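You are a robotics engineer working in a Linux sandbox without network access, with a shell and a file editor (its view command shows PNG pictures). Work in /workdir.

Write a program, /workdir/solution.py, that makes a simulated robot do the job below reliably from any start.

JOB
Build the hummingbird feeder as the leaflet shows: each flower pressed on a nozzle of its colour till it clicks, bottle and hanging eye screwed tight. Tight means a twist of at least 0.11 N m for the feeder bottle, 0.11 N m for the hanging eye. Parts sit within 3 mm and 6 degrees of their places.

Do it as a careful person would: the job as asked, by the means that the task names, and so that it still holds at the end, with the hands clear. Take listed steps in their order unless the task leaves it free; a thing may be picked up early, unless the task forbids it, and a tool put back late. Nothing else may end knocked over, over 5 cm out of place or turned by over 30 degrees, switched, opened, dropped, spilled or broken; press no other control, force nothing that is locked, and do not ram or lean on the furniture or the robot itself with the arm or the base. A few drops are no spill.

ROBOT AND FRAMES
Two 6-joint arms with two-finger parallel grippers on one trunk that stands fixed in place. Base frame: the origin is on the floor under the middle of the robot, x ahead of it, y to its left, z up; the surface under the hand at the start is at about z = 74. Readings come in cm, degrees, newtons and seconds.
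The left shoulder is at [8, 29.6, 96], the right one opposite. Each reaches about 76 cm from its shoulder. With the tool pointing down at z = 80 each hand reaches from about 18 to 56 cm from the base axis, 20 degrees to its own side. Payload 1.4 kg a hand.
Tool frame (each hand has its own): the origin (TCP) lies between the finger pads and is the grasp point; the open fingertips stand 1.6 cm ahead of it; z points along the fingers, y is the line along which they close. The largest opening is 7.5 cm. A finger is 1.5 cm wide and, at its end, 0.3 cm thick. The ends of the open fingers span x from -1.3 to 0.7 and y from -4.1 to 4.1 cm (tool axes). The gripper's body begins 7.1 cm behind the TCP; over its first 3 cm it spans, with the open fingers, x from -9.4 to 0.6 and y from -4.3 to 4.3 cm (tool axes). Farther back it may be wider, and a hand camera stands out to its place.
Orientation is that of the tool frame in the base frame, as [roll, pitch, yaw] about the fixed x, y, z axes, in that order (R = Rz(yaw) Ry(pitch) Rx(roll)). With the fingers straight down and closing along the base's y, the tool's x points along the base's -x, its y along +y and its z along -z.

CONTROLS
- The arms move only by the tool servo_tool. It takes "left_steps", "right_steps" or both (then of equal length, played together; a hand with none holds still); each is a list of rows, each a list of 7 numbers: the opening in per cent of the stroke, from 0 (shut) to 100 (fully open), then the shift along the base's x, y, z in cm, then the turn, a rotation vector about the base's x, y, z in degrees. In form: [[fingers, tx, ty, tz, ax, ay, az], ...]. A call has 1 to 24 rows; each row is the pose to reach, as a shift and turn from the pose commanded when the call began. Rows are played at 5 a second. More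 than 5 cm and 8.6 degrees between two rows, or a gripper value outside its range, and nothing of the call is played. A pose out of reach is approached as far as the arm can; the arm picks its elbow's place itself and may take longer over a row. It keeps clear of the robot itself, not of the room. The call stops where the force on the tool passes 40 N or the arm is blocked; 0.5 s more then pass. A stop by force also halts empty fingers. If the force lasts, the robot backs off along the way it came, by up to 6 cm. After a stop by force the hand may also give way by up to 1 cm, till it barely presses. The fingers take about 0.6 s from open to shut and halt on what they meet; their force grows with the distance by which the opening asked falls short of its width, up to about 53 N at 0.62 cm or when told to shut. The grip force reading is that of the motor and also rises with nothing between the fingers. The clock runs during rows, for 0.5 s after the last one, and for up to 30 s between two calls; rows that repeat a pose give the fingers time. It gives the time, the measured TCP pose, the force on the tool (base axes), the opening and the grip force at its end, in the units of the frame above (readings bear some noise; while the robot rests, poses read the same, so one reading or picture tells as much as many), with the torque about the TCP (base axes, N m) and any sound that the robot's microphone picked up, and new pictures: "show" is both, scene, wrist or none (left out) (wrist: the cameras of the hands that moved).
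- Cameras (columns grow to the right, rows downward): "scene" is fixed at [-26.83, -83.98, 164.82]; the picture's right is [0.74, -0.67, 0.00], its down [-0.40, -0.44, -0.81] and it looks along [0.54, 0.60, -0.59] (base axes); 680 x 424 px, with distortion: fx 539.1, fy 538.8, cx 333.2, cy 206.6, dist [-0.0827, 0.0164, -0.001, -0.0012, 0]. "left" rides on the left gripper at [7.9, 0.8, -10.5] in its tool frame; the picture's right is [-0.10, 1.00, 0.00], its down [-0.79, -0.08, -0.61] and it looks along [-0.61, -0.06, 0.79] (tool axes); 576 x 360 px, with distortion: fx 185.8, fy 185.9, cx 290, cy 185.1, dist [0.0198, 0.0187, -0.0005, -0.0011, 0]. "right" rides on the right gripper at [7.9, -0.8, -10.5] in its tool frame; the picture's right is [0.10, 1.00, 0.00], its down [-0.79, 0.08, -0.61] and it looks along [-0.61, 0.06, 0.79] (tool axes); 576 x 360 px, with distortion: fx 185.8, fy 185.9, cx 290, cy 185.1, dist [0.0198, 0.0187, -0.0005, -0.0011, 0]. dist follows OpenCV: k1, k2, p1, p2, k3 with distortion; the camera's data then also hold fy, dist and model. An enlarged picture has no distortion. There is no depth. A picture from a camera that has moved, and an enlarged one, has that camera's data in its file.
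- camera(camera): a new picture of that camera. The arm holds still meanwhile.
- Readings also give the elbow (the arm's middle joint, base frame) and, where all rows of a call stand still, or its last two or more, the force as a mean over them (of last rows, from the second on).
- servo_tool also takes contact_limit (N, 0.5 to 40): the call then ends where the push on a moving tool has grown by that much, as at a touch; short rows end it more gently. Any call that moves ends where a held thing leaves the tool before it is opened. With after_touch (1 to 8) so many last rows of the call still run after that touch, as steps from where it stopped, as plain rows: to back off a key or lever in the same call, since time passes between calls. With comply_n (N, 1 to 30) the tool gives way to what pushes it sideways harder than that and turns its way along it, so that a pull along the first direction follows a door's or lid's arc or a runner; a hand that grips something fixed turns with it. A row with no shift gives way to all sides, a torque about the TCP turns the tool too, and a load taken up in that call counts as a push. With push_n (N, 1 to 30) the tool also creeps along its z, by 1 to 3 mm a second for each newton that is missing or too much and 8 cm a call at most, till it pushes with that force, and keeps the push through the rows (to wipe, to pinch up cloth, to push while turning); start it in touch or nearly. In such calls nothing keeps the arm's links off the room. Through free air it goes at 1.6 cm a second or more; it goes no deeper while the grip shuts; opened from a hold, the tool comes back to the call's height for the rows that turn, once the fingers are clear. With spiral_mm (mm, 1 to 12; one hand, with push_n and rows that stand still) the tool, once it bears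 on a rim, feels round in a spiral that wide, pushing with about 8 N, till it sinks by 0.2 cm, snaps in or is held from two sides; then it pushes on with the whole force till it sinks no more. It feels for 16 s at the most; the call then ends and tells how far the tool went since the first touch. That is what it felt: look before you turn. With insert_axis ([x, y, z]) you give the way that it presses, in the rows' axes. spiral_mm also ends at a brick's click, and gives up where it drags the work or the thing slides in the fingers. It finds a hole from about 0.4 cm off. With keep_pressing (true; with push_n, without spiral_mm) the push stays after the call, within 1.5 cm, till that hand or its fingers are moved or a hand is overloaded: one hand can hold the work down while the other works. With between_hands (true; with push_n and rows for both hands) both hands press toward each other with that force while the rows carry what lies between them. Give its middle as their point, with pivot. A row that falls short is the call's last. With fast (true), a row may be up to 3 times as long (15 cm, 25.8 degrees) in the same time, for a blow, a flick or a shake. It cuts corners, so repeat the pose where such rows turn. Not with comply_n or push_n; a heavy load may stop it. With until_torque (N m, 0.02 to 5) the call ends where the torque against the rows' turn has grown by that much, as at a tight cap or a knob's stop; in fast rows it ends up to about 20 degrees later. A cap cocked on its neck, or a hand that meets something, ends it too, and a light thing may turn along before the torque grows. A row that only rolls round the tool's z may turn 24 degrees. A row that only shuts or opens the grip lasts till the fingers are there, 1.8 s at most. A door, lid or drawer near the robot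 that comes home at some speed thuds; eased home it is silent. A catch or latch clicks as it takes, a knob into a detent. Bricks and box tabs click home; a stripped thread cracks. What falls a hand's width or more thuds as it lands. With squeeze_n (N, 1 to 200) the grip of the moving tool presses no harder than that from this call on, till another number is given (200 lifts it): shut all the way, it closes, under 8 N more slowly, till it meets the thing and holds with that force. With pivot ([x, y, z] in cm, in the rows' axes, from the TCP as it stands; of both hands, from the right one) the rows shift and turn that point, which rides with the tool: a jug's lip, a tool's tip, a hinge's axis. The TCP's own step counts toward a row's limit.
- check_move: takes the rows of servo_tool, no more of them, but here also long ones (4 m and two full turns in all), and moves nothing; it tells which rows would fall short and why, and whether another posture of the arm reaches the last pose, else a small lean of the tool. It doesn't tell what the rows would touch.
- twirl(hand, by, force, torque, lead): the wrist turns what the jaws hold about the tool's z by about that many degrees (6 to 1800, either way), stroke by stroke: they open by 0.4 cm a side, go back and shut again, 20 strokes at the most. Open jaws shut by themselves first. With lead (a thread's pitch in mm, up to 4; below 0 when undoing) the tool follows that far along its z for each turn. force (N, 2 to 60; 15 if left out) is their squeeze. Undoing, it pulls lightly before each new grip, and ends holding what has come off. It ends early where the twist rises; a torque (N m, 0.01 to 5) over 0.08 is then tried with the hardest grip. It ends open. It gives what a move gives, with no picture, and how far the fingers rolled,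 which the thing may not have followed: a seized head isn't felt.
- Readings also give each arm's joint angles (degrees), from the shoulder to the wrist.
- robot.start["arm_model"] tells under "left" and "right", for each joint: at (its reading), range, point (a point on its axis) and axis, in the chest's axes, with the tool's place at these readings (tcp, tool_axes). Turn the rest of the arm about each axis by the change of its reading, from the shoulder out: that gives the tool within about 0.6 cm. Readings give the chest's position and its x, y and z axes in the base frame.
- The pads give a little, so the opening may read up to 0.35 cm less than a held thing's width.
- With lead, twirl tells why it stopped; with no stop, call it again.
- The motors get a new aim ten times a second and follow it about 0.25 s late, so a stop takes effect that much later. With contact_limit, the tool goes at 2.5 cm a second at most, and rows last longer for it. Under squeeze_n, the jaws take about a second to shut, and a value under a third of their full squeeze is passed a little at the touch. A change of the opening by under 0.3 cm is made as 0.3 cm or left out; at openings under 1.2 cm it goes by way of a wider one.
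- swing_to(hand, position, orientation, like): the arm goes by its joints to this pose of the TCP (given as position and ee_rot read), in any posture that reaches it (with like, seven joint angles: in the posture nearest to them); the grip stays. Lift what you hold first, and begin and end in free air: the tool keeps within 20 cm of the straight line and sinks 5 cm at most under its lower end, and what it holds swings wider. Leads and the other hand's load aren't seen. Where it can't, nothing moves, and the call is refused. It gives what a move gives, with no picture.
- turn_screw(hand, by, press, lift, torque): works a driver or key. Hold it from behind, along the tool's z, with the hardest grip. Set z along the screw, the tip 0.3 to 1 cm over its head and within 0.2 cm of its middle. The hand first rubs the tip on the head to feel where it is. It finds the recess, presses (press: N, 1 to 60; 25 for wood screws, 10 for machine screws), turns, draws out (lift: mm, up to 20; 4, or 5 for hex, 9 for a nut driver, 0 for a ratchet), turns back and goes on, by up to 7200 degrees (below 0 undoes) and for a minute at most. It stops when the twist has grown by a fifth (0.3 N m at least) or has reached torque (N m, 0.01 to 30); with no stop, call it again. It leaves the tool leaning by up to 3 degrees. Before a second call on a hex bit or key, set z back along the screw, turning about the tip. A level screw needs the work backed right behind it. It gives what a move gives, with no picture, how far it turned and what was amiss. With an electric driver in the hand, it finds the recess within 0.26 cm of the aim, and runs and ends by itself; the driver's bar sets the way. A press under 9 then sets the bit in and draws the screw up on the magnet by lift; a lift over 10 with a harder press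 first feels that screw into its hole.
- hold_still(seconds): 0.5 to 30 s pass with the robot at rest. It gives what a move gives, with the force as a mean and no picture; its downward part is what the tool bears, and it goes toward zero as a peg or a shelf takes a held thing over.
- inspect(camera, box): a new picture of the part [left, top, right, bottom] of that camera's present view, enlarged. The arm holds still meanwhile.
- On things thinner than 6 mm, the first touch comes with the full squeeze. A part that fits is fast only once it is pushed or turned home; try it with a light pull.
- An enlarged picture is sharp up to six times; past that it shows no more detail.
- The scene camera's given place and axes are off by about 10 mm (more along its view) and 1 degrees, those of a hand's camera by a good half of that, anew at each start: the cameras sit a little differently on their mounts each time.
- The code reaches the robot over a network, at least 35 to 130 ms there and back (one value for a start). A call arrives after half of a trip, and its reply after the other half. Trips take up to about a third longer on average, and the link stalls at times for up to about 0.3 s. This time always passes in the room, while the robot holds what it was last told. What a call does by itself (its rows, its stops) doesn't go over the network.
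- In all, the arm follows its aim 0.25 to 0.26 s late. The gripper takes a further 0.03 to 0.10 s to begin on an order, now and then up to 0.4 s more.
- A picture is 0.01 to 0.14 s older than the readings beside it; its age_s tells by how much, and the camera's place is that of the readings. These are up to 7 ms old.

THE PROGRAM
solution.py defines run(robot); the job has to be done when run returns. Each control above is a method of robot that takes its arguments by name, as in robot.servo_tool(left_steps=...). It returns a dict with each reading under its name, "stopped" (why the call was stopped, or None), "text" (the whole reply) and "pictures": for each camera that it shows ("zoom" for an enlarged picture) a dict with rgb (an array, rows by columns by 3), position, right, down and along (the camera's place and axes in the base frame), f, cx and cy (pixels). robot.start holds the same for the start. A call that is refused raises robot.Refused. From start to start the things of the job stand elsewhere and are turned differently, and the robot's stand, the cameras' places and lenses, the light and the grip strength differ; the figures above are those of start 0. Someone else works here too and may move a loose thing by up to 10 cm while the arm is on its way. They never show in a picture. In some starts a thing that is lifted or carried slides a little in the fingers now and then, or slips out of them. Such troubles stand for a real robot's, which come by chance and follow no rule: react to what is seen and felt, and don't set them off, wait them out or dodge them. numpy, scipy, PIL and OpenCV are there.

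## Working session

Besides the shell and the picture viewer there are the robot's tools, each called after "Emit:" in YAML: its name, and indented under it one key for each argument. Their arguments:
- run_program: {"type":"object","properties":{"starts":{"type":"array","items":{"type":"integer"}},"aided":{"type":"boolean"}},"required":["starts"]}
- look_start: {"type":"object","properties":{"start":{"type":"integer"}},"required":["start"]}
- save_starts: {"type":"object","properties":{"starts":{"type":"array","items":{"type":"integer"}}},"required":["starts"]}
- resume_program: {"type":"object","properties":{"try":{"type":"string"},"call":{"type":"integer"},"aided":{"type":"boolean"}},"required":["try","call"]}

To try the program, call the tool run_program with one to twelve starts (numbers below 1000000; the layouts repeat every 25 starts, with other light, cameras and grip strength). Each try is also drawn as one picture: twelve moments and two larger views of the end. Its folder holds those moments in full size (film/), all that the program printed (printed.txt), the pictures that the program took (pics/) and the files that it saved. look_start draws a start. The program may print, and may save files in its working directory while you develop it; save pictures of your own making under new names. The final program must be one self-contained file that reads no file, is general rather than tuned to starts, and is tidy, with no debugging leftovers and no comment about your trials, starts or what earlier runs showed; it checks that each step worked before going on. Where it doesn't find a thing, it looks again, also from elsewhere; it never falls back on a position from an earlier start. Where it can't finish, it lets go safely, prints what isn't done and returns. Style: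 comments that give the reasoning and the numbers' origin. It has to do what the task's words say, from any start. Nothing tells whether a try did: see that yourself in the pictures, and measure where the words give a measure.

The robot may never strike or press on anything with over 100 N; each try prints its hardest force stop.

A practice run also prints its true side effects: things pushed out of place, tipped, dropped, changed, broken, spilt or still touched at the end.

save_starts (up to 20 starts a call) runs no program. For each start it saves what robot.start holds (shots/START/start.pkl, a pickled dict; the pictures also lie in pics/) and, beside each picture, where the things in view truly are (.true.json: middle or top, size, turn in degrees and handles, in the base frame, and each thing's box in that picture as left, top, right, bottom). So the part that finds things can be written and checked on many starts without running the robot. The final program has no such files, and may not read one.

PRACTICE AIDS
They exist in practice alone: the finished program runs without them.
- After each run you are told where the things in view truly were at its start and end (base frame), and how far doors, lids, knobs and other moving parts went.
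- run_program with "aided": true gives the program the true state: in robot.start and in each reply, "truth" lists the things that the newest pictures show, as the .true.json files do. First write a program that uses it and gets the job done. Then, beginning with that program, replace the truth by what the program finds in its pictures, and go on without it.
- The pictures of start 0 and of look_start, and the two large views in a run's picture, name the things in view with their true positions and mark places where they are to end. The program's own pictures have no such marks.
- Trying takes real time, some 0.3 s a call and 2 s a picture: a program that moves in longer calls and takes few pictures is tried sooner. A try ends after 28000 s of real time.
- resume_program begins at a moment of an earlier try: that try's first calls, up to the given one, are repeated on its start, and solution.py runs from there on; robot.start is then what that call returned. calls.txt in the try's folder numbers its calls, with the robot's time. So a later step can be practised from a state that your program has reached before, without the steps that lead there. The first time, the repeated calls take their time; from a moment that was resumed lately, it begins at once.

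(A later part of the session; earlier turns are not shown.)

```bash
cd /workdir; cat src/50_arm.py src/60_bench.py
```

```text
# -------------------------------------------------------------------- arms

FULL_GAP = 7.5
EMPTY_GAP = 0.35  # half of the thinnest place that is gripped, the eye's ring
# N m per radian, from the force readings against the joints' lag behind their commands.
JOINT_STIFFNESS = np.array([80, 80, 80, 10, 10, 10])
# What may be wrong in an arm's readings, as (usual value, deviation): the joints' zeros, the
# seat of its foot, the seat of the gripper, sag under its own weight, and a rest that changes
# with the posture. Together they make the 2 to 6 degrees that the readings are said to be off.
ARM_ERRORS = np.array([(0, 2.2)] * 6
                      + [(0, .8), (0, .8), (0, .6), (-.4, 1), (-1.3, 1), (0, 1)]
                      + [(.1, .15), (0, .15), (-.35, .15), (0, .5), (-.3, .5), (0, .5)]
                      + [(.3, .4), (.3, .4), (.5, .6), (.4, .5)]
                      + [(0, .1)] * 3 + [(0, .25)] * 3)
# The play in the gears, as the hand's camera shows it: yaw and shoulder trail their readings by this much.
BACKLASH = np.array([.15, .055, 0, 0, 0, 0])
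# How far friction usually holds each joint behind its command, from the readings of free moves.
SLACK = np.array([.3, .85, .42, .38, .28, .35])
# The soft arm swings on after a sudden halt, so the last row of a fine move is split in these shares.
EASING = (.55, .82, .95)


class Arm:
    """One arm: where its tool truly is, and moves that allow for the joints' friction.

    A joint comes to rest behind its command by its `slack`, in the `way` it last moved, so that
    much is added to every command. Rows are relative to the last command, which cannot be read
    and is lost at a stop; so each move through free air corrects both `command` and `slack`.
    """

    def __init__(self, robot, beliefs, side):
        self.robot, self.beliefs, self.side = robot, beliefs, side
        self.own = beliefs.add(ARM_ERRORS[:, 1], ARM_ERRORS[:, 0])
        self.foot = pose(arm_foot(side) - 6 * UP)
        self.way, self.lag = np.zeros(6), Beliefs()
        self.command_error, self.slack_error = self.lag.add([.4] * 3 + [.8] * 3), self.lag.add([.22] * 6)
        self.opening, self.held = FULL_GAP, None
        self.home = False  # whether the held part is, or may be, fast on the feeder
        self.refuge = None  # the place in free air from which the tool has gone straight into close quarters
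        self.command = self.aim = self.q = self.joints_read(robot.start)
        self.gap, self.twist = robot.start[side + '_finger_gap'], 0.0
        mount = inverse(forward(side, self.q)) @ picture_pose(robot.start['pictures'][side])
        self.camera = Camera(beliefs, side, self, mount, 0.5, 0.6)

    def joints_read(self, reply):
        turn = Rotation.from_euler('xyz', reply[self.side + '_ee_rot'], degrees=True).as_matrix()
        return joints_for(self.side, pose(reply[self.side + '_position'], turn))

    def read(self, reply, ways=0):
        """Take in a reply; `ways` are the signs of those joints' last moves that took up all play."""
        q = self.joints_read(reply)
        q = np.clip(np.where(ways, q - ways, self.q), q - BACKLASH, q + BACKLASH)
        moved = length(q - self.q)
        keep = np.exp(-moved / 30) * (0.85 if moved > 0.2 else 1)
        self.beliefs.fade(self.own[22:], keep, (1 - keep ** 2) * np.diag(ARM_ERRORS[22:, 1] ** 2))
        # Sag and friction change with the load on the joints.
        keep = np.exp(-moved / 60)
        self.lag.fade(self.slack_error, keep, (1 - keep ** 2) * 0.22 ** 2 * np.eye(6))
        self.lag.fade(self.command_error, 1, (0.0015 * moved + 0.025) ** 2 * np.eye(6))
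        self.q, self.gap, self.twist = q, reply[self.side + '_finger_gap'], reply[self.side + '_torque'][2]
        self.home = self.home or 'snap' in (reply.get('heard') or '')

    @property
    def slack(self):
        return np.clip(SLACK + self.lag.x[self.slack_error], 0.05, 1.6)

    def numbers(self):
        return self.own

    def pose(self, x=None, q=None):
        """The true pose of the tool at the joint readings q."""
        errors, q = (self.beliefs.x if x is None else x)[self.own], self.q if q is None else q
        places, tool = skeleton(self.side, q)
        levers = (apply(tool, [-4, 0, -9.5]) - places) @ rz(q[0]) / 30
        q = q + errors[:6] + np.r_[0, errors[18:22] * [*levers[:3, 0], -levers[3, 1]], 0]
        T = self.foot @ pose(errors[6:9], rot(errors[9:12])) @ inverse(self.foot) @ forward(self.side, q)
        return nudged(T @ pose(errors[12:15], rot(errors[15:18])), errors[22:])

    @property
    def place(self):
        return self.pose()[:3, 3]

    def joints(self, T, rounds=2):
        """The joint readings at which the tool truly has the pose T.

        High up, the wrist cannot pitch far enough; the tool then leans out a little, to keep its place.
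        """
        q, lean = joints_for(self.side, T), 0
        for _ in range(rounds):
            q = joints_for(self.side, T @ inverse(self.pose(q=q)) @ forward(self.side, q))
        while q[3] > JOINT_HIGH[3] and lean < 8:
            T, lean = nudged(T, np.r_[0, 0, 0, -rz(q[0])[:, 1]]), lean + 1
            q = joints_for(self.side, T @ inverse(self.pose(q=q)) @ forward(self.side, q))
        return q

    def bearing(self, point):
        return heading(point[:2] - self.foot[:2, 3])

    def distance(self, point):
        return length(point[..., :2] - self.foot[:2, 3])

    def bodies(self, with_links):
        solids = [(finger_solids(self.gap) + [PALM], self.pose())]
        if with_links:
            T = self.pose()
            chain = [self.foot[:3, 3] - 3 * UP, *skeleton(self.side, self.q)[0], apply(T, [-4.4, 0, -10])]
            links = [rod(a, b, 4.5) for a, b in zip(chain, chain[1:])]
            solids.append((links + [rod(apply(T, [0, 0, -12]), apply(T, CAMERA_PLACE), 1.8)], np.eye(4)))
        return solids

    def send(self, poses, ways=0, **options):
        """Play commanded poses as rows, in as many calls as it takes."""
        for first in range(0, len(poses), 24):
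            start, batch = forward(self.side, self.command), poses[first:first + 24]
            rows = [[100 * self.opening / FULL_GAP, *change_between(start, T).tolist()] for T in batch]
            try:
                reply = self.robot.servo_tool(**{self.side + '_steps': rows}, **options)
            except self.robot.Refused as refusal:
                self.aim = self.q
                raise Trouble(f'a move of the {self.side} hand was refused: {refusal}') from refusal
            self.read(reply, ways)
            self.command = joints_for(self.side, batch[-1])
            if reply['stopped'] or 'out of reach' in reply['text']:
                self.lag.fade(self.command_error, 1, np.eye(6))
            if reply['stopped']:
                self.command, self.aim, self.way = self.q, self.q, np.zeros(6)
                raise Trouble(f'the {self.side} hand was stopped: {reply["stopped"]}')
            if self.held is not None and self.gap < EMPTY_GAP:
                thing, self.held, self.aim = self.held, None, self.q
                thing.lose()
                raise Trouble(f'the {thing.name} has left the {self.side} hand')

    def follow(self, path, pace=3.5, push=None, eased=False, fast=False):
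        """Go through the joint angles in `path`, at most `pace` cm and 7 degrees a row.

        `push` is the force in N with which the tool shall bear down meanwhile; it is 0 for a
        move that may end in a touch and None for one through free air.
        """
        poses, command, run = [forward(self.side, self.command)], self.command, np.zeros(6)
        for q in path:
            way = np.where(np.abs(q - self.aim) > 0.1, np.sign(q - self.aim), self.way)
            run = run * (way == self.way) + np.abs(q - self.aim)
            aim = np.clip(q + way * self.slack + self.strain(q, push), JOINT_LOW - 3, JOINT_HIGH + 1)
            poses += self.rows_between(command, aim, pace, 20 if fast else 7)
            command, self.aim, self.way = aim, q, way
        ways = self.way * (run > 0.5)
        end = [nudged(poses[-2], share * change_between(*poses[-2:])) for share in EASING if eased] + [poses[-1]] * 2
        self.send(poses[1:-1] + end, ways, **({'fast': True} if fast else {}))
        if push is None:
            self.learn_lag(ways)
            self.aim = self.q

    def learn_lag(self, ways):
        """Correct the command and the slack of the joints that moved by where the tool has come to rest."""
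        here, command = forward(self.side, self.q), forward(self.side, self.command)
        J = slopes(lambda q: change_between(here, forward(self.side, q)), self.q)
        effect = np.c_[np.eye(6), -J * ways]
        # Even the same move ends 1 mm and 0.15 degrees a joint apart; a joint at rest is anywhere in its slack.
        noise = np.diag([.1] * 3 + [.05] * 3) ** 2 + (J * np.where(ways, .15, 1.5 * self.slack) ** 2) @ J.T
        self.lag.weigh(effect, change_between(command, forward(self.side, self.q + ways * self.slack)), noise)
        self.command = joints_for(self.side, nudged(command, self.lag.x[self.command_error]))
        self.lag.x[self.command_error] = 0

    def strain(self, q, push):
        """How far each joint's command must lead for a force straight down at the TCP."""
        if not push:
            return 0
        levers = slopes(lambda q: forward(self.side, q)[2, 3], q) * np.degrees(0.01)
        return np.degrees(-push * levers / JOINT_STIFFNESS)

    def rows_between(self, a, b, pace, turn=7):
        count = 1
        while True:
            poses = [forward(self.side, q) for q in np.linspace(a, b, count + 1)]
            steps = np.array([change_between(A, B) for A, B in zip(poses, poses[1:])])
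            excess = max(length(steps[:, :3]).max() / pace, length(steps[:, 3:]).max() / turn)
            if excess <= 1:
                return poses[1:]
            count = int(count * excess) + 1

    def line(self, T):
        """Joint readings along the straight way to T."""
        start = self.pose(q=self.aim)
        change = change_between(start, T)
        count = int(1 + max(length(change[:3]) / 2, length(change[3:]) / 10))
        return [self.joints(nudged(start, change * (k + 1) / count)) for k in range(count)]

    def slide(self, T, pace=1.0, push=None, eased=False):
        self.follow(self.line(T), pace, push, eased)

    def settle(self, T, onward, tolerance=0.12):
        """Come to T with every joint's slack taken up in the way it must move next, along `onward`."""
        for _ in range(4):
            q = self.joints(T)
            way = np.where(self.joints(shifted(T, onward)) >= q, 1, -1)
            self.follow([q - 0.7 * way, q], 1.5, eased=True)
            miss = self.place - T[:3, 3]
            if length(np.cross(miss, unit(onward))) < tolerance and length(miss) < 2.5 * tolerance:
                break

    def descend(self, T, pace=1.0):
        """Go straight to T, where the tool may touch something; what it falls short by is asked for once more."""
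        way = unit(T[:3, 3] - self.place)
        self.slide(T, pace, 0, eased=True)
        short = (T[:3, 3] - self.place) @ way
        if short > 0.25:
            self.slide(shifted(T, way * min(short, 0.6)), pace, 0, eased=True)

    def relax(self):
        """Stop pressing on whatever the tool touches."""
        self.follow([self.q], push=0)

    def withdraw(self):
        self.slide(pose(self.refuge, self.pose()[:3, :3]), 1.5)
        self.refuge = None

    def grip(self, opening, **options):
        self.opening = float(np.clip(opening, 0, FULL_GAP))
        self.send([forward(self.side, self.command)] * 3, **options)


# ------------------------------------------------- looking and finding room

# About how many cm the hand moves for a degree of each joint.
JOINT_SWEEP = np.array([.8, .7, .55, .4, .3, .2])
# The leaflet stands at the far side of the table, no nearer than this, and leans back by 1 in 2.
LEAFLET_X = 70
# The room to keep on the way from table, platform, things and leaflet. Over the table it is more
# than the small parts are high, in case one has been moved unseen.
WAY_ROOM = np.array([4.5, 2, 2, 0])
# The share of an outline that must lie on edges. A part that is elsewhere gets a quarter at most; one
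# that is there gets two thirds or more, but in the shadow of hand or hood only about a half.
CLEAR, FAINT = 0.55, 0.36


class Bench:
    """The robot at its table: what it believes, how it looks, and how it gets about."""

    def __init__(self, robot):
        self.robot, self.beliefs = robot, Beliefs()
        self.left, self.right = self.arms = [Arm(robot, self.beliefs, side) for side in SIDE]
        self.scene = Camera(self.beliefs, 'scene', None, picture_pose(robot.start['pictures']['scene']), 1.2, 1.0)
        self.lenses = {camera.name: View(robot.start['pictures'][camera.name], camera)
                       for camera in (self.scene, self.left.camera, self.right.camera)}
        parts = [BASIN, COVER, HOOD, BOTTLE, CUP, EYE] + [YELLOW_FLOWER] * 3 + [WHITE_FLOWER] * 3
        self.things = [Thing(self.beliefs, part) for part in parts]
        self.basin, self.cover, self.hood, self.bottle, self.cup, self.eye, *self.flowers = self.things
        self.dish = Thing(self.beliefs, DISH)
        self.things.append(self.dish)
        self.random = np.random.default_rng(0)

    def other(self, arm):
        return self.right if arm is self.left else self.left

    def family(self, thing):
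        """A thing with all that it rests on and all that rests on those, the lowest one first."""
        root = [t for t in [thing] + thing.carriers() if isinstance(t, Thing)][-1]
        return [root] + [t for t in self.things if root in t.carriers()]

    def lens(self, camera):
        """The camera's plain view as it would be now, for working out what it would show."""
        view = self.lenses[camera.name]
        view.T = camera.pose()
        return view

    def picture(self, camera, points=None):
        """A new picture, enlarged to the given points if there are any."""
        if points is None:
            return View(self.robot.camera(camera=camera.name)['pictures'][camera.name], camera)
        lens = self.lens(camera)
        pixels = np.clip(lens.pixels(points), 0, lens.size)
        # Beyond 6 times, or 32 pixels to the cm, there is no more detail than the shapes have.
        least = max(1 / 6, lens.scale(np.mean(points, 0)) / 32)
        half = lens.size / 2 * np.clip(((np.ptp(pixels, axis=0) + 12) / lens.size).max(), least, 1)
        middle = np.clip((pixels.min(0) + pixels.max(0)) / 2, half, lens.size - half)
        box = np.r_[middle - half, middle + half].astype(int).tolist()
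        return View(self.robot.inspect(camera=camera.name, box=box)['pictures']['zoom'], camera)

    def bodies(self, camera, without=()):
        """All that may stand before or behind a thing in that camera's pictures."""
        bodies = [(thing.part.solids, thing.pose()) for thing in self.things if thing.known and thing not in without]
        for arm in self.arms:
            bodies += arm.bodies(with_links=arm is not camera.parent)
        return bodies + [([PLATFORM], np.eye(4))]

    def match(self, view, thing, seen=None):
        """Fit a thing's outline in a view, within what is believed of both."""
        view.T = view.camera.pose()
        effect, doubt = self.beliefs.doubt(thing, view.camera, thing.about)
        # No single picture is trusted beyond 0.2 mm and a sixth of a pixel, or 0.3 % in depth.
        ray = thing.middle - view.place
        doubt[:3, :3] += np.eye(3) * (0.02 + 0.16 / view.scale(thing.middle)) ** 2 + np.outer(ray, ray) * 0.003 ** 2
        doubt[3:, 3:] += np.eye(3) * 0.2 ** 2
        others = self.bodies(view.camera, [thing])
        return effect, Fit(view, thing.part.solids, thing.about, thing.pose(), doubt, others, seen)

    def measure(self, view, thing, shaded=False):
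        """Learn from a thing's outline in a view; false if it is not there."""
        effect, fit = self.match(view, thing)
        shaded = shaded or thing.parent in self.arms or (fit.count > 120 and len(self.family(thing)) > 1)
        if fit.quality < (FAINT if shaded else CLEAR) or fit.surprise > 5.5:
            return False
        self.beliefs.learn(effect, fit)
        return True

    def measure_all(self, view, things):
        """Measure those things that the view takes in, large ones first; returns those seen."""
        things = [t for t in things if t.known and t.tracked and view.shows(view.pixels(t.middle), -3 * view.scale(t.middle))]
        things.sort(key=lambda t: -t.part.radius * view.scale(t.middle))
        seen = [thing for thing in things if self.measure(view, thing)]
        if self.cover in things and self.cover.parent is self.basin and self.turn_cover(view):
            self.measure(view, self.cover)
        return seen

    def turn_cover(self, view):
        """Set the cover's believed turn by the colours of its nozzles and flowers; true if it was wrong.

        The outline alone fits every 60 degrees, with yellow and white exchanged.
        """
        riders, points, colours = [flower for flower in self.flowers if flower.parent is self.cover], [], []
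        for k in range(6):
            place, colour = nozzle_place(k), (YELLOW, WHITE)[k % 2]
            taken = any(length((flower.local()[:3, 3] - place)[:2]) < 2 for flower in riders)
            points += [place + circle(radius, 2.0 * taken, 8) for radius in (0.8, 1.35)] + [place[None] @ rz(30).T]
            colours += [colour] * 8 + [colour if taken else RED] * 8 + [RED]
        turns = np.arange(0, 360, 5)
        points = np.vstack([apply(self.cover.pose() @ pose(R=rz(turn)), np.vstack(points)) for turn in turns])
        pixels, view.T = view.pixels(points), view.camera.pose()
        before = cast(self.bodies(view.camera, [self.cover, *riders]), view.place, unit(points - view.place))[0]
        free = (view.shows(pixels) & (before > length(points - view.place))).reshape(len(turns), -1)
        if free.mean() < 0.45:
            return False
        seen, expected = sample(view.tints, pixels.reshape(len(turns), -1, 2))[..., :2], TINT[colours, :2]
        fits = np.array([unit((tints[ok] - tints[ok].mean(0)).ravel()) @ unit((expected[ok] - expected[ok].mean(0)).ravel())
                         for tints, ok in zip(seen, free)])
        if fits.max() < max(0.6, fits[[-1, 0, 1]].max() + 0.12):
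            return False
        self.cover.put(self.basin, self.cover.local() @ pose(R=rz(turns[fits.argmax()])), [.08, .08, .05, .3, .3, 4])
        return True

    def look(self, camera, thing):
        """Measure a thing in a picture that is enlarged to it; false if it is not there."""
        view = self.picture(camera, apply(thing.pose(), thing.about + 1.15 * (thing.part.skin - thing.about)))
        return self.measure(view, thing, thing.part.colour == WHITE and camera is not self.scene)

    def find_fingers(self, arm):
        """The camera sits up to a cm off its given place: fit it to the fingers that it sees."""
        hand = Node(self.beliefs, arm, np.eye(4), np.zeros(6))
        seen = 0
        for opening in (FULL_GAP, 2.5):
            arm.grip(opening)
            view = self.picture(arm.camera, apply(arm.pose(), grid([-3, 1.5], [-opening / 2 - 2.5, opening / 2 + 2.5], [-2, 2])))
            effect, doubt = self.beliefs.doubt(hand, arm.camera, hand.about)
            doubt += np.diag([0.02] * 3 + [0.1] * 3) ** 2
            fit = Fit(view, finger_solids(arm.gap), hand.about, arm.pose(), doubt, [([PALM], arm.pose())])
            if fit.quality > CLEAR:
                self.beliefs.learn(effect, fit)
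                seen += 1
        return seen == 2

    def obstacles(self, arm, ignore=()):
        """(pose inverse, bulk cylinders) of all that this arm and its load must not touch.

        What is on the feeder counts even while the feeder is searched for, as it is likely to be near.
        """
        return [(inverse(t.pose()), t.part.bulk) for t in self.things
                if t.found and t not in ignore and arm not in t.carriers()]

    def load(self, arm):
        """Points on all that the arm carries, in its tool frame."""
        back = inverse(arm.pose())
        return np.vstack([np.zeros((0, 3))] + [apply(back @ t.pose(), t.part.skin) for t in self.things if arm in t.carriers()])

    def room(self, arm, T, obstacles, points=np.zeros((0, 3))):
        """How far hand, forearm and more points of the tool frame are from the table, the
        platform, the obstacles and the leaflet."""
        elbow, pitch = skeleton(arm.side, joints_for(arm.side, T))[0][1:3]
        radii = np.r_[HAND_BALLS[:, 3], np.full(7, 4.0), np.zeros(len(points))]
        points = np.vstack([apply(T, HAND_BALLS[:, :3]), np.linspace(elbow, pitch, 7), apply(T, points)])
        height = points[:, 2] - TABLE_Z
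        plate = np.maximum(PLATFORM.corners.min(0) - points, points - PLATFORM.corners.max(0))
        gaps = np.array([height, length(np.maximum(plate, 0)) - 0.5, LEAFLET_X + 0.5 * height - points[:, 0]])
        return np.insert((gaps - radii).min(1), 2, distance_to(obstacles, points, radii))

    def route(self, arm, T, wanted):
        """Joint readings on a way to T that keeps the `wanted` room, or None.

        Where the straight way is barred, trees grow from both ends till they meet (RRT-connect).
        """
        obstacles = self.obstacles(arm)
        points = np.vstack([self.load(arm)] + [finger_points(gap) for gap in (arm.gap, arm.opening or arm.gap)])
        start, goal, ends = arm.q, arm.joints(T), [arm.pose(), T]
        rooms = [self.room(arm, end, obstacles, points) for end in ends]

        def free(q):
            # Near either end, the need grows from the room that this end has.
            here = arm.pose(q=q)
            needs = [room - 0.3 + 0.25 * length(here[:3, 3] - end[:3, 3]) for room, end in zip(rooms, ends)]
            return (self.room(arm, here, obstacles, points) >= np.min([wanted, *needs], 0)).all()

        def steps(a, b):
            return np.linspace(a, b, int(2 + length((b - a) * JOINT_SWEEP) / 1.5))[1:]

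        def grow(tree, target):
            way = min(tree, key=lambda way: length((way[-1] - target) * JOINT_SWEEP))
            for k, q in enumerate(itertools.takewhile(free, steps(way[-1], target))):
                way = way + [q]
                if k % 3 == 2:
                    tree.append(way)
            return way

        trees, halfway = [[[start]], [[goal]]], forward(arm.side, (start + goal) / 2)
        arches = [goal] + [joints_for(arm.side, shifted(halfway, rise * UP)) for rise in (3, 6, 10, 15)]
        for k in range(300):
            anywhere = start + self.random.random() * (goal - start) + self.random.normal(size=6) * min(3 + k, 25)
            first = grow(trees[k % 2], np.clip(arches[k] if k < len(arches) else anywhere, JOINT_LOW + 1, JOINT_HIGH - 1))
            second = grow(trees[1 - k % 2], first[-1])
            if np.allclose(first[-1], second[-1]):
                way = (first + second[::-1])[::-1 if k % 2 else 1]
                for _ in range(40 if k else 0):
                    i, j = sorted(self.random.integers(len(way), size=2))
                    cut = list(steps(way[i], way[j]))
                    if len(cut) < j - i and all(map(free, cut)):
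                        way[i + 1:j + 1] = cut
                return way[2:-1:2] + [goal] if k else [goal]
        return None

    def travel(self, arm, T):
        way = self.route(arm, T, WAY_ROOM) or self.route(arm, T, WAY_ROOM / 2)
        if way is None:
            raise Trouble(f'there is no free way for the {arm.side} hand')
        arm.refuge, back = None, way[-2::-1] + [arm.q]
        arm.follow(way)
        if length(arm.place - T[:3, 3]) > 2:
            arm.follow(back, push=0)
            raise Trouble(f'the {arm.side} hand did not get where it should')

    def park(self, arm):
        """Out to the side, clear of the other arm and of the scene camera's view."""
        T = pose([16, 55 * SIDE[arm.side], 99], hand_axes(70 * SIDE[arm.side]))
        if length(arm.place - T[:3, 3]) > 3:
            self.travel(arm, T)

    def take_turn(self, arm):
        """Only one arm at a time works over the table."""
        self.park(self.other(arm))


def distance_to(obstacles, points, radii=0.0):
    least = np.inf
    for back, bulk in obstacles:
        local = apply(back, points)
        out = length(local[:, :2])[:, None] - bulk[:, 0]
        over = np.maximum(bulk[:, 1] - local[:, 2:], local[:, 2:] - bulk[:, 2])
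        gaps = np.hypot(np.maximum(out, 0), np.maximum(over, 0)) + np.minimum(np.maximum(out, over), 0)
        least = min(least, (gaps.min(1) - radii).min())
    return least
```

```bash
cd /workdir; cat src/65_survey.py; cat dev/harness.py dev/h2.py
```

```text
# ------------------------------------------------------- finding the parts

# Six overlapping patches of the table, each enough for one enlarged picture.
PATCHES = [grid([x - 19, x + 19], [y - 23, y + 23], [TABLE_Z]) for x in (35, 65) for y in (-39, 0, 39)]
# Places from which a hand looks over the table: bearing from the arm's foot (counted outwards),
# distance, height and tilt. The first three take in all that the arm can reach.
LOOKOUTS = [(-40, 36, 97, 5), (-5, 42, 99, 15), (25, 34, 97, 0),
            (-25, 46, 90, 10), (10, 46, 90, 10), (-60, 42, 97, 0), (0, 26, 95, -10), (-15, 56, 90, 25)]


class Survey(Bench):

    def missing(self):
        return [thing for thing in self.things if not thing.found and thing is not self.dish]

    def search(self, view, wanted, heaped):
        """Search a view for things of one kind, either on the open table or `heaped` on and against
        other things; returns those that were found."""
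        part, found = wanted[0].part, []
        for place in blobs(view, part, apply(wanted[0].rests[-1], part.middle)[2])[:10]:
            # A patch belongs to the thing that was right there, else to one that is missing, else
            # to the nearest one, which someone may have moved by 10 cm.
            claims = {t: length((t.middle - place)[:2]) if t.found else 3.5 for t in wanted if t not in found}
            thing = min(claims, key=claims.get, default=None)
            if thing is None or claims[thing] > 14 or view.scale(place) < (6 if part is EYE else 3.3):
                continue
            family, ray = self.family(thing), unit(place - view.place)
            others, obstacles = self.bodies(view.camera, family), self.obstacles(None, family)
            (distance,), (colour,), _ = cast(others, view.place, ray[None])
            crowded = colour != GROUND or distance_to(obstacles, place[None]) < 0.5
            if crowded != heaped or colour in (UNKNOWN, DARK) or colour == part.colour != RED:
                continue
            lift = heaped * max(0, view.place[2] + distance * ray[2] - TABLE_Z) * UP
            riders = [(t.part.solids, inverse(thing.pose()) @ t.pose()) for t in family[1:]]
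            score, T, rest = max((sighting(view, part, shifted(rest, lift), place, others, riders, 10 if heaped else 2)
                                  for rest in thing.rests), key=lambda sighted: sighted[0])
            # The feeder is like nothing else, but its flowers may have turned with it.
            if score > LEAST_SCORE[part] - 0.3 * bool(riders) - 0.1 * heaped:
                self.adopt(view, thing, T, rest)
                found.append(thing)
        return found

    def adopt(self, view, thing, T, rest):
        """Believe that a thing is where the view seems to show it at T, in a rest unless it may lean on another thing."""
        upright = abs(rest[2, 2]) > 0.99
        rested = pose(R=rz(heading(T[:3, 0] * rest[0, 0] if upright else T[:3, 2]))) @ rest
        middle = apply(rested, thing.about)
        rested = shifted(rested, view.at_height(view.pixels(apply(T, thing.about)), middle[2]) - middle)
        family = self.family(thing)
        if len(family) == 1 and distance_to(self.obstacles(None, family), apply(rested, thing.part.skin)) < 0.5:
            thing.put(None, rested, [10, 10, 1, 10, 10, 20])
        else:
            thing.put(None, rested, on_table(10, 20, upright))
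            thing.rests = [min(RESTS[thing.part], key=lambda other: abs(other[2, 2] - rest[2, 2]))]
        effect, fit = self.match(view, thing, T)
        if fit.count:
            self.beliefs.learn(effect, fit)

    def update(self, view, heaped=False):
        """Measure all that a view shows, and search it for what is missing or has been moved."""
        seen = self.measure_all(view, self.things)
        if heaped and self.cover.parent is self.basin:
            self.turn_cover(view)
        for part in LEAST_SCORE:
            loose = self.missing() if heaped else [t for t in self.things if t.parent is None and t not in seen]
            wanted = [thing for thing in loose if thing.part is part]
            if wanted:
                view.T = view.camera.pose()
                seen += self.search(view, wanted, heaped)

    def sweep(self, camera, only_missing=True, heaped=False):
        """Go over the table with a camera: one plain picture, then patch by patch."""
        if camera is not self.scene:
            self.update(self.picture(camera), heaped)
        for patch in PATCHES:
            lens = self.lens(camera)
            if (self.missing() or not only_missing) and lens.shows(lens.pixels(patch.mean(0))):
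                self.update(self.picture(camera, patch), heaped)

    def look_out(self, arm, lookout):
        """Take the hand to a lookout; false if the feeder is in the way there."""
        bearing, distance, z, tilt = lookout
        bearing *= SIDE[arm.side]
        T = pose(arm.foot[:3, 3] * [1, 1, 0] + rz(bearing) @ [distance, 0, z], hand_axes(bearing, tilt))
        if self.room(arm, T, self.obstacles(arm), finger_points(FULL_GAP))[2] < 3:
            return False
        self.take_turn(arm)
        self.travel(arm, T)
        return True

    def survey(self):
        """Find all parts, and with their help the errors of arms and cameras."""
        for arm in self.arms:
            self.park(arm)
        self.sweep(self.scene, only_missing=False)
        for arm in self.arms[::-1]:
            fingers_seen = False
            for lookout in LOOKOUTS[:3]:
                self.look_out(arm, lookout)
                fingers_seen = fingers_seen or self.find_fingers(arm)
                self.update(self.picture(arm.camera))
            if not fingers_seen:
                raise Trouble(f'the {arm.side} camera does not show its fingers')
        self.hunt()

    def hunt(self):
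        """Look from more and more places until no part is missing; at last also on top of other things."""
        arms = sorted(self.arms, key=lambda arm: -arm.place[0])
        for lookouts, heaped in ((LOOKOUTS[:3], False), (LOOKOUTS[3:], False), (LOOKOUTS, True)):
            for arm in arms:
                for lookout in lookouts:
                    if self.missing() and self.look_out(arm, lookout):
                        self.sweep(arm.camera, heaped=heaped)
                        self.sweep(self.scene, heaped=heaped)
            for thing in self.missing():
                thing.rests = RESTS[thing.part]
        if self.missing():
            raise Trouble(f'the {self.missing()[0].name} is nowhere to be seen')


# ================= development harness (never part of the final program) =================
import pickle, time, os, traceback, sys
np.set_printoptions(precision=2, suppress=True, linewidth=200)
PARTS={'basin':BASIN,'cover':COVER,'hood':HOOD,'bottle':BOTTLE,'cup':CUP,'eye':EYE,'dish':DISH}
def true_part(t):
    n=t['name'].split()[-1]
    if n=='flower': return WHITE_FLOWER if 'white' in t['name'] else YELLOW_FLOWER
    return PARTS.get(n)
def true_pose(t):
    n=t['name'].split()[-1]
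    R=rz(t['yaw']-(90 if n=='eye' else 18 if n=='flower' else 0))@ry(t['tilt'])
    return pose(np.array(t['centre'])-R@[0,0,t['size'][2]/2],R)
class Tap:
    def __init__(s,robot,n=0): s.r,s.start,s.n,s.truth,s.clock,s.last=robot,robot.start,n,robot.start.get('truth'),0,robot.start
    def __getattr__(s,name):
        if name.startswith('__') or name=='r': raise AttributeError(name)
        if name=='Refused': return s.r.Refused
        f=getattr(s.r,name)
        def call(**kw):
            t=time.time(); r=f(**kw); s.n+=1; assert s.n<1700,'too many calls'; STAT[name]=STAT.get(name,np.zeros(2))+[1,time.time()-t]
            if r.get('truth'): s.truth=r['truth']
            s.clock=r.get('clock',s.clock); s.last=r if 'left_force' in r or 'right_force' in r else s.last
            extra={k:v for k,v in r.items() if not k.startswith(('left_','right_','chest','clock','pictures','text','truth','stopped','taken')) and 'times; it' not in k and 'joints allow' not in k}
            if name in('twirl','hold_still'):
                h=kw.get('hand','right'); print(f'   [{s.n}]',{k:v for k,v in kw.items() if 'steps' not in k},'z',r[h+'_position'][2],'F',r[h+'_force'],'T',r[h+'_torque'],'gap',r[h+'_finger_gap'],r[h+'_finger_force'])
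            if r.get('stopped') or extra: print(f'   [{s.n}] {name}',r.get('stopped'),extra)
            return r
        return call
    def __getstate__(s): return dict(n=s.n)
STAT={}; LAGS=[]; SHOTS=[]; VERBOSE=[True]; TRACE=[True]
def overlay(view,fits,label):
    k=2 if view.focal[0]<300 else 1
    im=cv2.resize(view.raw[...,::-1],None,fx=k,fy=k,interpolation=cv2.INTER_CUBIC)
    for U,ok in fits:
        for u,o in zip(U,ok): cv2.circle(im,(int(((u[0]+.5)*k-.5)*16),int(((u[1]+.5)*k-.5)*16)),14,(0,255,0) if o else (255,0,255),-1,cv2.LINE_AA,4)
    cv2.putText(im,label,(4,16),0,.55,(0,255,255),1); return im
def install(tap):
    os.makedirs('ov',exist_ok=True)
    v0=View.__init__; f0=Fit.__init__
    def vinit(s,picture,camera):
        v0(s,picture,camera); s.raw=picture['rgb']; s.picture=picture; s.n=tap.n; s.marks=[]
    def finit(s,view,solids,about,expected,doubt,others,seen=None):
        t=time.time(); f0(s,view,solids,about,expected,doubt,others,seen); STAT['fit']=STAT.get('fit',np.zeros(2))+[1,time.time()-t]
        name=next((p.name for p in (*PARTS.values(),YELLOW_FLOWER,WHITE_FLOWER) if p.solids is solids),'fingers')
        if s.count and seen is None and view.camera.name and sys._getframe(1).f_code.co_name=='match': SHOTS.append(dict(n=view.n,cam=view.camera.name,C=view.T.copy(),name=name,expected=expected,doubt=doubt,T=s.T,quality=s.quality,count=s.count,about=about,others=[(next((p.name for p in (*PARTS.values(),YELLOW_FLOWER,WHITE_FLOWER) if p.solids is b),None) or [(type(k).__name__,k.colour,getattr(k,'corners',None),getattr(k,'profile',None),getattr(k,'T',None)) for k in b],T) for b,T in others]))
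        quiet=sys._getframe(1).f_code.co_name=='fit_near'
        if s.count and not quiet:
            o=s.outline()
            if len(o):
                U=view.pixels(apply(s.T,o.local)); E,w=o.edges(U,2.); view.marks.append((U,(length(E-U)<s.tolerance*1.3)&(w>.3)))
                cv2.imwrite(f'ov/{view.n:04d}.jpg',overlay(view,view.marks,f'{view.n} {view.camera.name}'))
        if VERBOSE[0] and not quiet: print(f'      fit[{view.n}] {view.camera.name} {name} n{s.count} q{s.quality:.2f} s{s.surprise:.1f} d{s.change} sd{np.sqrt(np.diag(doubt))[:3]} -> {np.sqrt(np.diag(s.covariance))[:3] if s.count else 0}')
    s0=Arm.send
    def send(s,poses,ways=0,**o):
        s0(s,poses,ways,**o); r=tap.last; LAGS.append((tap.n,s.side,s.q,s.command,s.aim,ways,s.slack.copy(),sys._getframe(1).f_locals.get('push','x'),sys._getframe(2).f_code.co_name))
        if TRACE[0]:
            h=s.side; d=change_between(poses[-1],forward(h,s.q))
            print(f'   [{tap.n}] {h[0]} n{len(poses)} at{s.place} off{d[:3]} F{r[h+"_force"]} T{r[h+"_torque"]} g{s.gap}',o or '',r.get('heard') or '')
    Arm.send=send
    r0=Bench.route
    def route(s,arm,T,w):
        t=time.time(); way=r0(s,arm,T,w); STAT['route']=STAT.get('route',np.zeros(2))+[1,time.time()-t]
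        if way is None or len(way)>1: print('   route',w,round(time.time()-t,1),way and (len(way),[forward(arm.side,q)[:3,3].astype(int).tolist() for q in way[::5]]))
        return way
    Bench.route=route
    View.__init__=vinit; Fit.__init__=finit
def seed(job,tap,noise=.7):
    """start from the truth, blurred"""
    rng=np.random.default_rng(0); free=[t for t in job.things if not t.known]
    for t in tap.truth:
        part=true_part(t)
        if part is None:
            continue
        if any(k.part is part and k.known and length(k.middle-t['centre'])<3.5 for k in job.things): continue
        th=next((k for k in free if k.part is part),None)
        if th: free.remove(th); th.put(None,shifted(true_pose(t),np.r_[rng.normal(size=2)*noise,0]),on_table(1.,6) if part is not EYE else [1,1,.05,2,2,6])
def compare(job,tap):
    for t in tap.truth:
        part=true_part(t); c=[k for k in job.things if k.part is part and k.known]
        if c:
            k=min(c,key=lambda k:length(k.middle-t['centre'])); print('   ',k.name,'true',t['centre'],t['yaw'],t['tilt'],'err',k.middle-apply(true_pose(t),k.about),'axis',round(angle_between(k.pose()[:3,2],true_pose(t)[:3,2]),1))
def show_truth(tap,*names):
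    print('   truth:','; '.join(f"{t['name']} {t['centre']} y{t['yaw']} t{t['tilt']}" for t in tap.truth or [] if any(n in t['name'] for n in names)))
def snap(job,tap,label,camera=None,points=None):
    v=job.picture(camera or job.scene,points); cv2.imwrite(f'ov/{v.n:04d}.jpg',overlay(v,[],f'{v.n} {label}')); return v
def freeze(job):
    for v in job.lenses.values(): v.rgb=v.tints=v.raw=None
    for a in job.arms: a.reply={k:v for k,v in a.reply.items() if k!='pictures'}
def state_of(job):
    def ref(o): return None if o is None else ('arm',o.side) if isinstance(o,Arm) else ('thing',job.things.index(o))
    def plain(o): return {k:v for k,v in vars(o).items() if k in('q','opening','slack','bias','way','command','aim','gap','T','own','rests')}
    return dict(x=job.beliefs.x,P=job.beliefs.P,scene=job.scene.T,extra={k:v for k,v in vars(job).items() if isinstance(v,(int,float,bool,str,np.ndarray))},
        arms=[(plain(a),a.camera.T,ref(a.held)) for a in job.arms],things=[(plain(t),ref(t.parent),{k:v for k,v in vars(t).items() if isinstance(v,(int,float,bool))}) for t in job.things])
def restore(job,S):
    def deref(r): return None if r is None else getattr(job,r[1]) if r[0]=='arm' else job.things[r[1]]
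    job.beliefs.x,job.beliefs.P,job.scene.T=S['x'],S['P'],S['scene']
    if len(S['things'])==12: job.dish.own=job.beliefs.add(np.zeros(6))
    pass; vars(job).update(S['extra'])
    for a,(d,T,h) in zip(job.arms,S['arms']): vars(a).update(d); a.aim=d.get('aim',a.q); a.camera.T=T; a.held=deref(h)
    for t,(d,p,e) in zip(job.things,S['things']): vars(t).update(d); vars(t).update(e); t.parent=deref(p); t.T=np.eye(4) if t.T is None else t.T
def checkpoint(job,tap,name):
    S=state_of(job); S['n']=tap.n; S['pictures']=job.first_pictures
    pickle.dump(S,open(f'cp_{name}.pkl','wb')); print(f'CHECKPOINT {name} call {tap.n} clock {tap.clock}')
def begin(robot,cls,resume=None):
    tap=Tap(robot); install(tap)
    if resume:
        S=pickle.load(open(resume,'rb')); tap.start=dict(robot.start); tap.start['pictures']=S['pictures']; tap.n=S['n']
        for side in SIDE:
            for k,v in (('_torque',[0,0,0]),('_ee_rot',[180,0,180]),('_position',[30,20*SIDE[side],96]),('_finger_gap',7.5)): tap.start.setdefault(side+k,v)
    job=cls(tap); job.first_pictures=tap.start['pictures']
    if resume: restore(job,S)
    return job,tap
def run(robot):
    import sys
    t=time.time(); out=sys.stdout; sys.stdout=open('log.txt','w',buffering=1); err=''
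    try: experiment(robot)
    except Exception: err=traceback.format_exc()[-900:]; print(err)
    print('stat',{k:v.round().tolist() for k,v in STAT.items()},'real',round(time.time()-t))
    pickle.dump([k for k in SHOTS if k['count']],open('shots.pkl','wb'))
    pickle.dump(LAGS,open('lags.pkl','wb'))
    sys.stdout=out; print(err or ''.join(open('log.txt').readlines()[-2:]))

# ---- whole-job harness
import io
class Pk(pickle.Pickler):
    def persistent_id(s,o):
        if isinstance(o,Tap): return ('tap',)
        if isinstance(o,Part): return ('g',next(k for k,v in globals().items() if v is o))
        if isinstance(o,type) and globals().get(o.__name__) is o and o.__name__!='Rotation': return ('g',o.__name__)
        if isinstance(o,np.ndarray):
            if o is STANDING: return ('g','STANDING')
            if o.ndim==3 and o.size>10000: return ('none',)
class Un(pickle.Unpickler):
    def persistent_load(s,p): return s.tap if p[0]=='tap' else None if p[0]=='none' else globals()[p[1]]
def save_job(job,tap,name,left):
    with open(f'cp_{name.replace(" ","_")}.pkl','wb') as f: Pk(f).dump((job,tap.n,left))
def load_job(path,tap):
    u=Un(open(path,'rb')); u.tap=tap; job,n,left=u.load()
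    if tap is not None: tap.n=n
    return job,left
def truth_of(tap,thing):
    c=[t for t in tap.truth or [] if true_part(t) is thing.part]
    return min(c,key=lambda t:length(thing.middle-t['centre'])) if c else None
def rel_err(tap,a,b):
    ta,tb=truth_of(tap,a),truth_of(tap,b)
    if not(ta and tb): return ''
    A,B=true_pose(ta),true_pose(tb)
    return f'err{(a.place-b.place)-(A[:3,3]-B[:3,3])} tilt{ta["tilt"]}'
def trace(cls,name,after=None):
    f=getattr(cls,name)
    def g(s,*a,**k):
        tap=s.robot; desc=' '.join(getattr(x,'name',None) or getattr(x,'side',None) or (f'{x.thing.name} slant{x.slant:.0f} tilt{angle_between(x.T[:3,2],-UP):.0f} at{x.T[:3,3].round().astype(int)}' if isinstance(x,Grasp) else '') for x in a)
        if after is None: print(f'  [{tap.n}] {name} {desc}')
        r=f(s,*a,**k)
        if after: print(f'  [{tap.n}] {name} {desc}',after(s,tap,r,*a))
        return r
    setattr(cls,name,g)
def instrument():
    for n in('pick','fetch','draw','recover','put_away','regrip'): trace(Assembly,n)
    trace(Assembly,'close_on',lambda s,tap,r,arm,g:f'gap {arm.gap}')
    trace(Assembly,'carry',lambda s,tap,r,arm,g:f'q{arm.q.round().astype(int)} tilt{angle_between(arm.pose()[:3,2],-UP):.0f} slid{s.beliefs.x[arm.held.own]}')
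    trace(Assembly,'align',lambda s,tap,r,arm,goal,seat,*a:f'off{s.offset(arm,goal,seat)} '+rel_err(tap,arm.held,goal.host))
    for n in('slip_on','press_on','touch_on'): trace(Assembly,n,lambda s,tap,r,arm,goal,seat,aim:f'{r} off{s.offset(arm,goal,seat)} F{tap.last[arm.side+"_force"]} '+(rel_err(tap,arm.held,goal.host) if arm.held.part in THREADS else ''))
    trace(Assembly,'tighten',lambda s,tap,r,*a:f'twist {r:.3f}')
    f0=Bench.turn_cover
    def tc(s,v):
        r=f0(s,v)
        if r: print('  cover turned',v.n)
        return r
    Bench.turn_cover=tc
    trace(Assembly,'height_of',lambda s,tap,r,arm,t:f'{r:.2f} '+rel_err(tap,t,t.parent))
    trace(Assembly,'set_down',lambda s,tap,r,*a:'')
    trace(Assembly,'stroke',lambda s,tap,r,arm,thing,host,push:f'push{push} {r} z{arm.place[2]:.2f} {s.turned[BOTTLE]}/{s.turned[EYE]}')
def whole(robot,resume=None,stop=None):
    tap=Tap(robot); install(tap); instrument()
    if resume: job,left=load_job(resume,tap)
    else: job=Assembly(tap); left=len(job.steps())
    steps=job.steps()[-left:]
    while steps:
        name=steps[0][0]; print('STEP',name,'call',tap.n,'clock',tap.clock)
        if not job.attempt(*steps[0]): break
        steps.pop(0); save_job(job,tap,name,len(steps)); print('DONE',name,'call',tap.n)
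        if name.startswith('find') and tap.truth: compare(job,tap)
        if name==stop: break
    if not steps or name!=stop: job.clear_hands()
    job.picture(job.scene,apply(job.basin.pose(),grid([-9,9],[-9,9],[0,25])))
    print('END left:',[s[0] for s in steps],'calls',tap.n,'clock',tap.clock)
```

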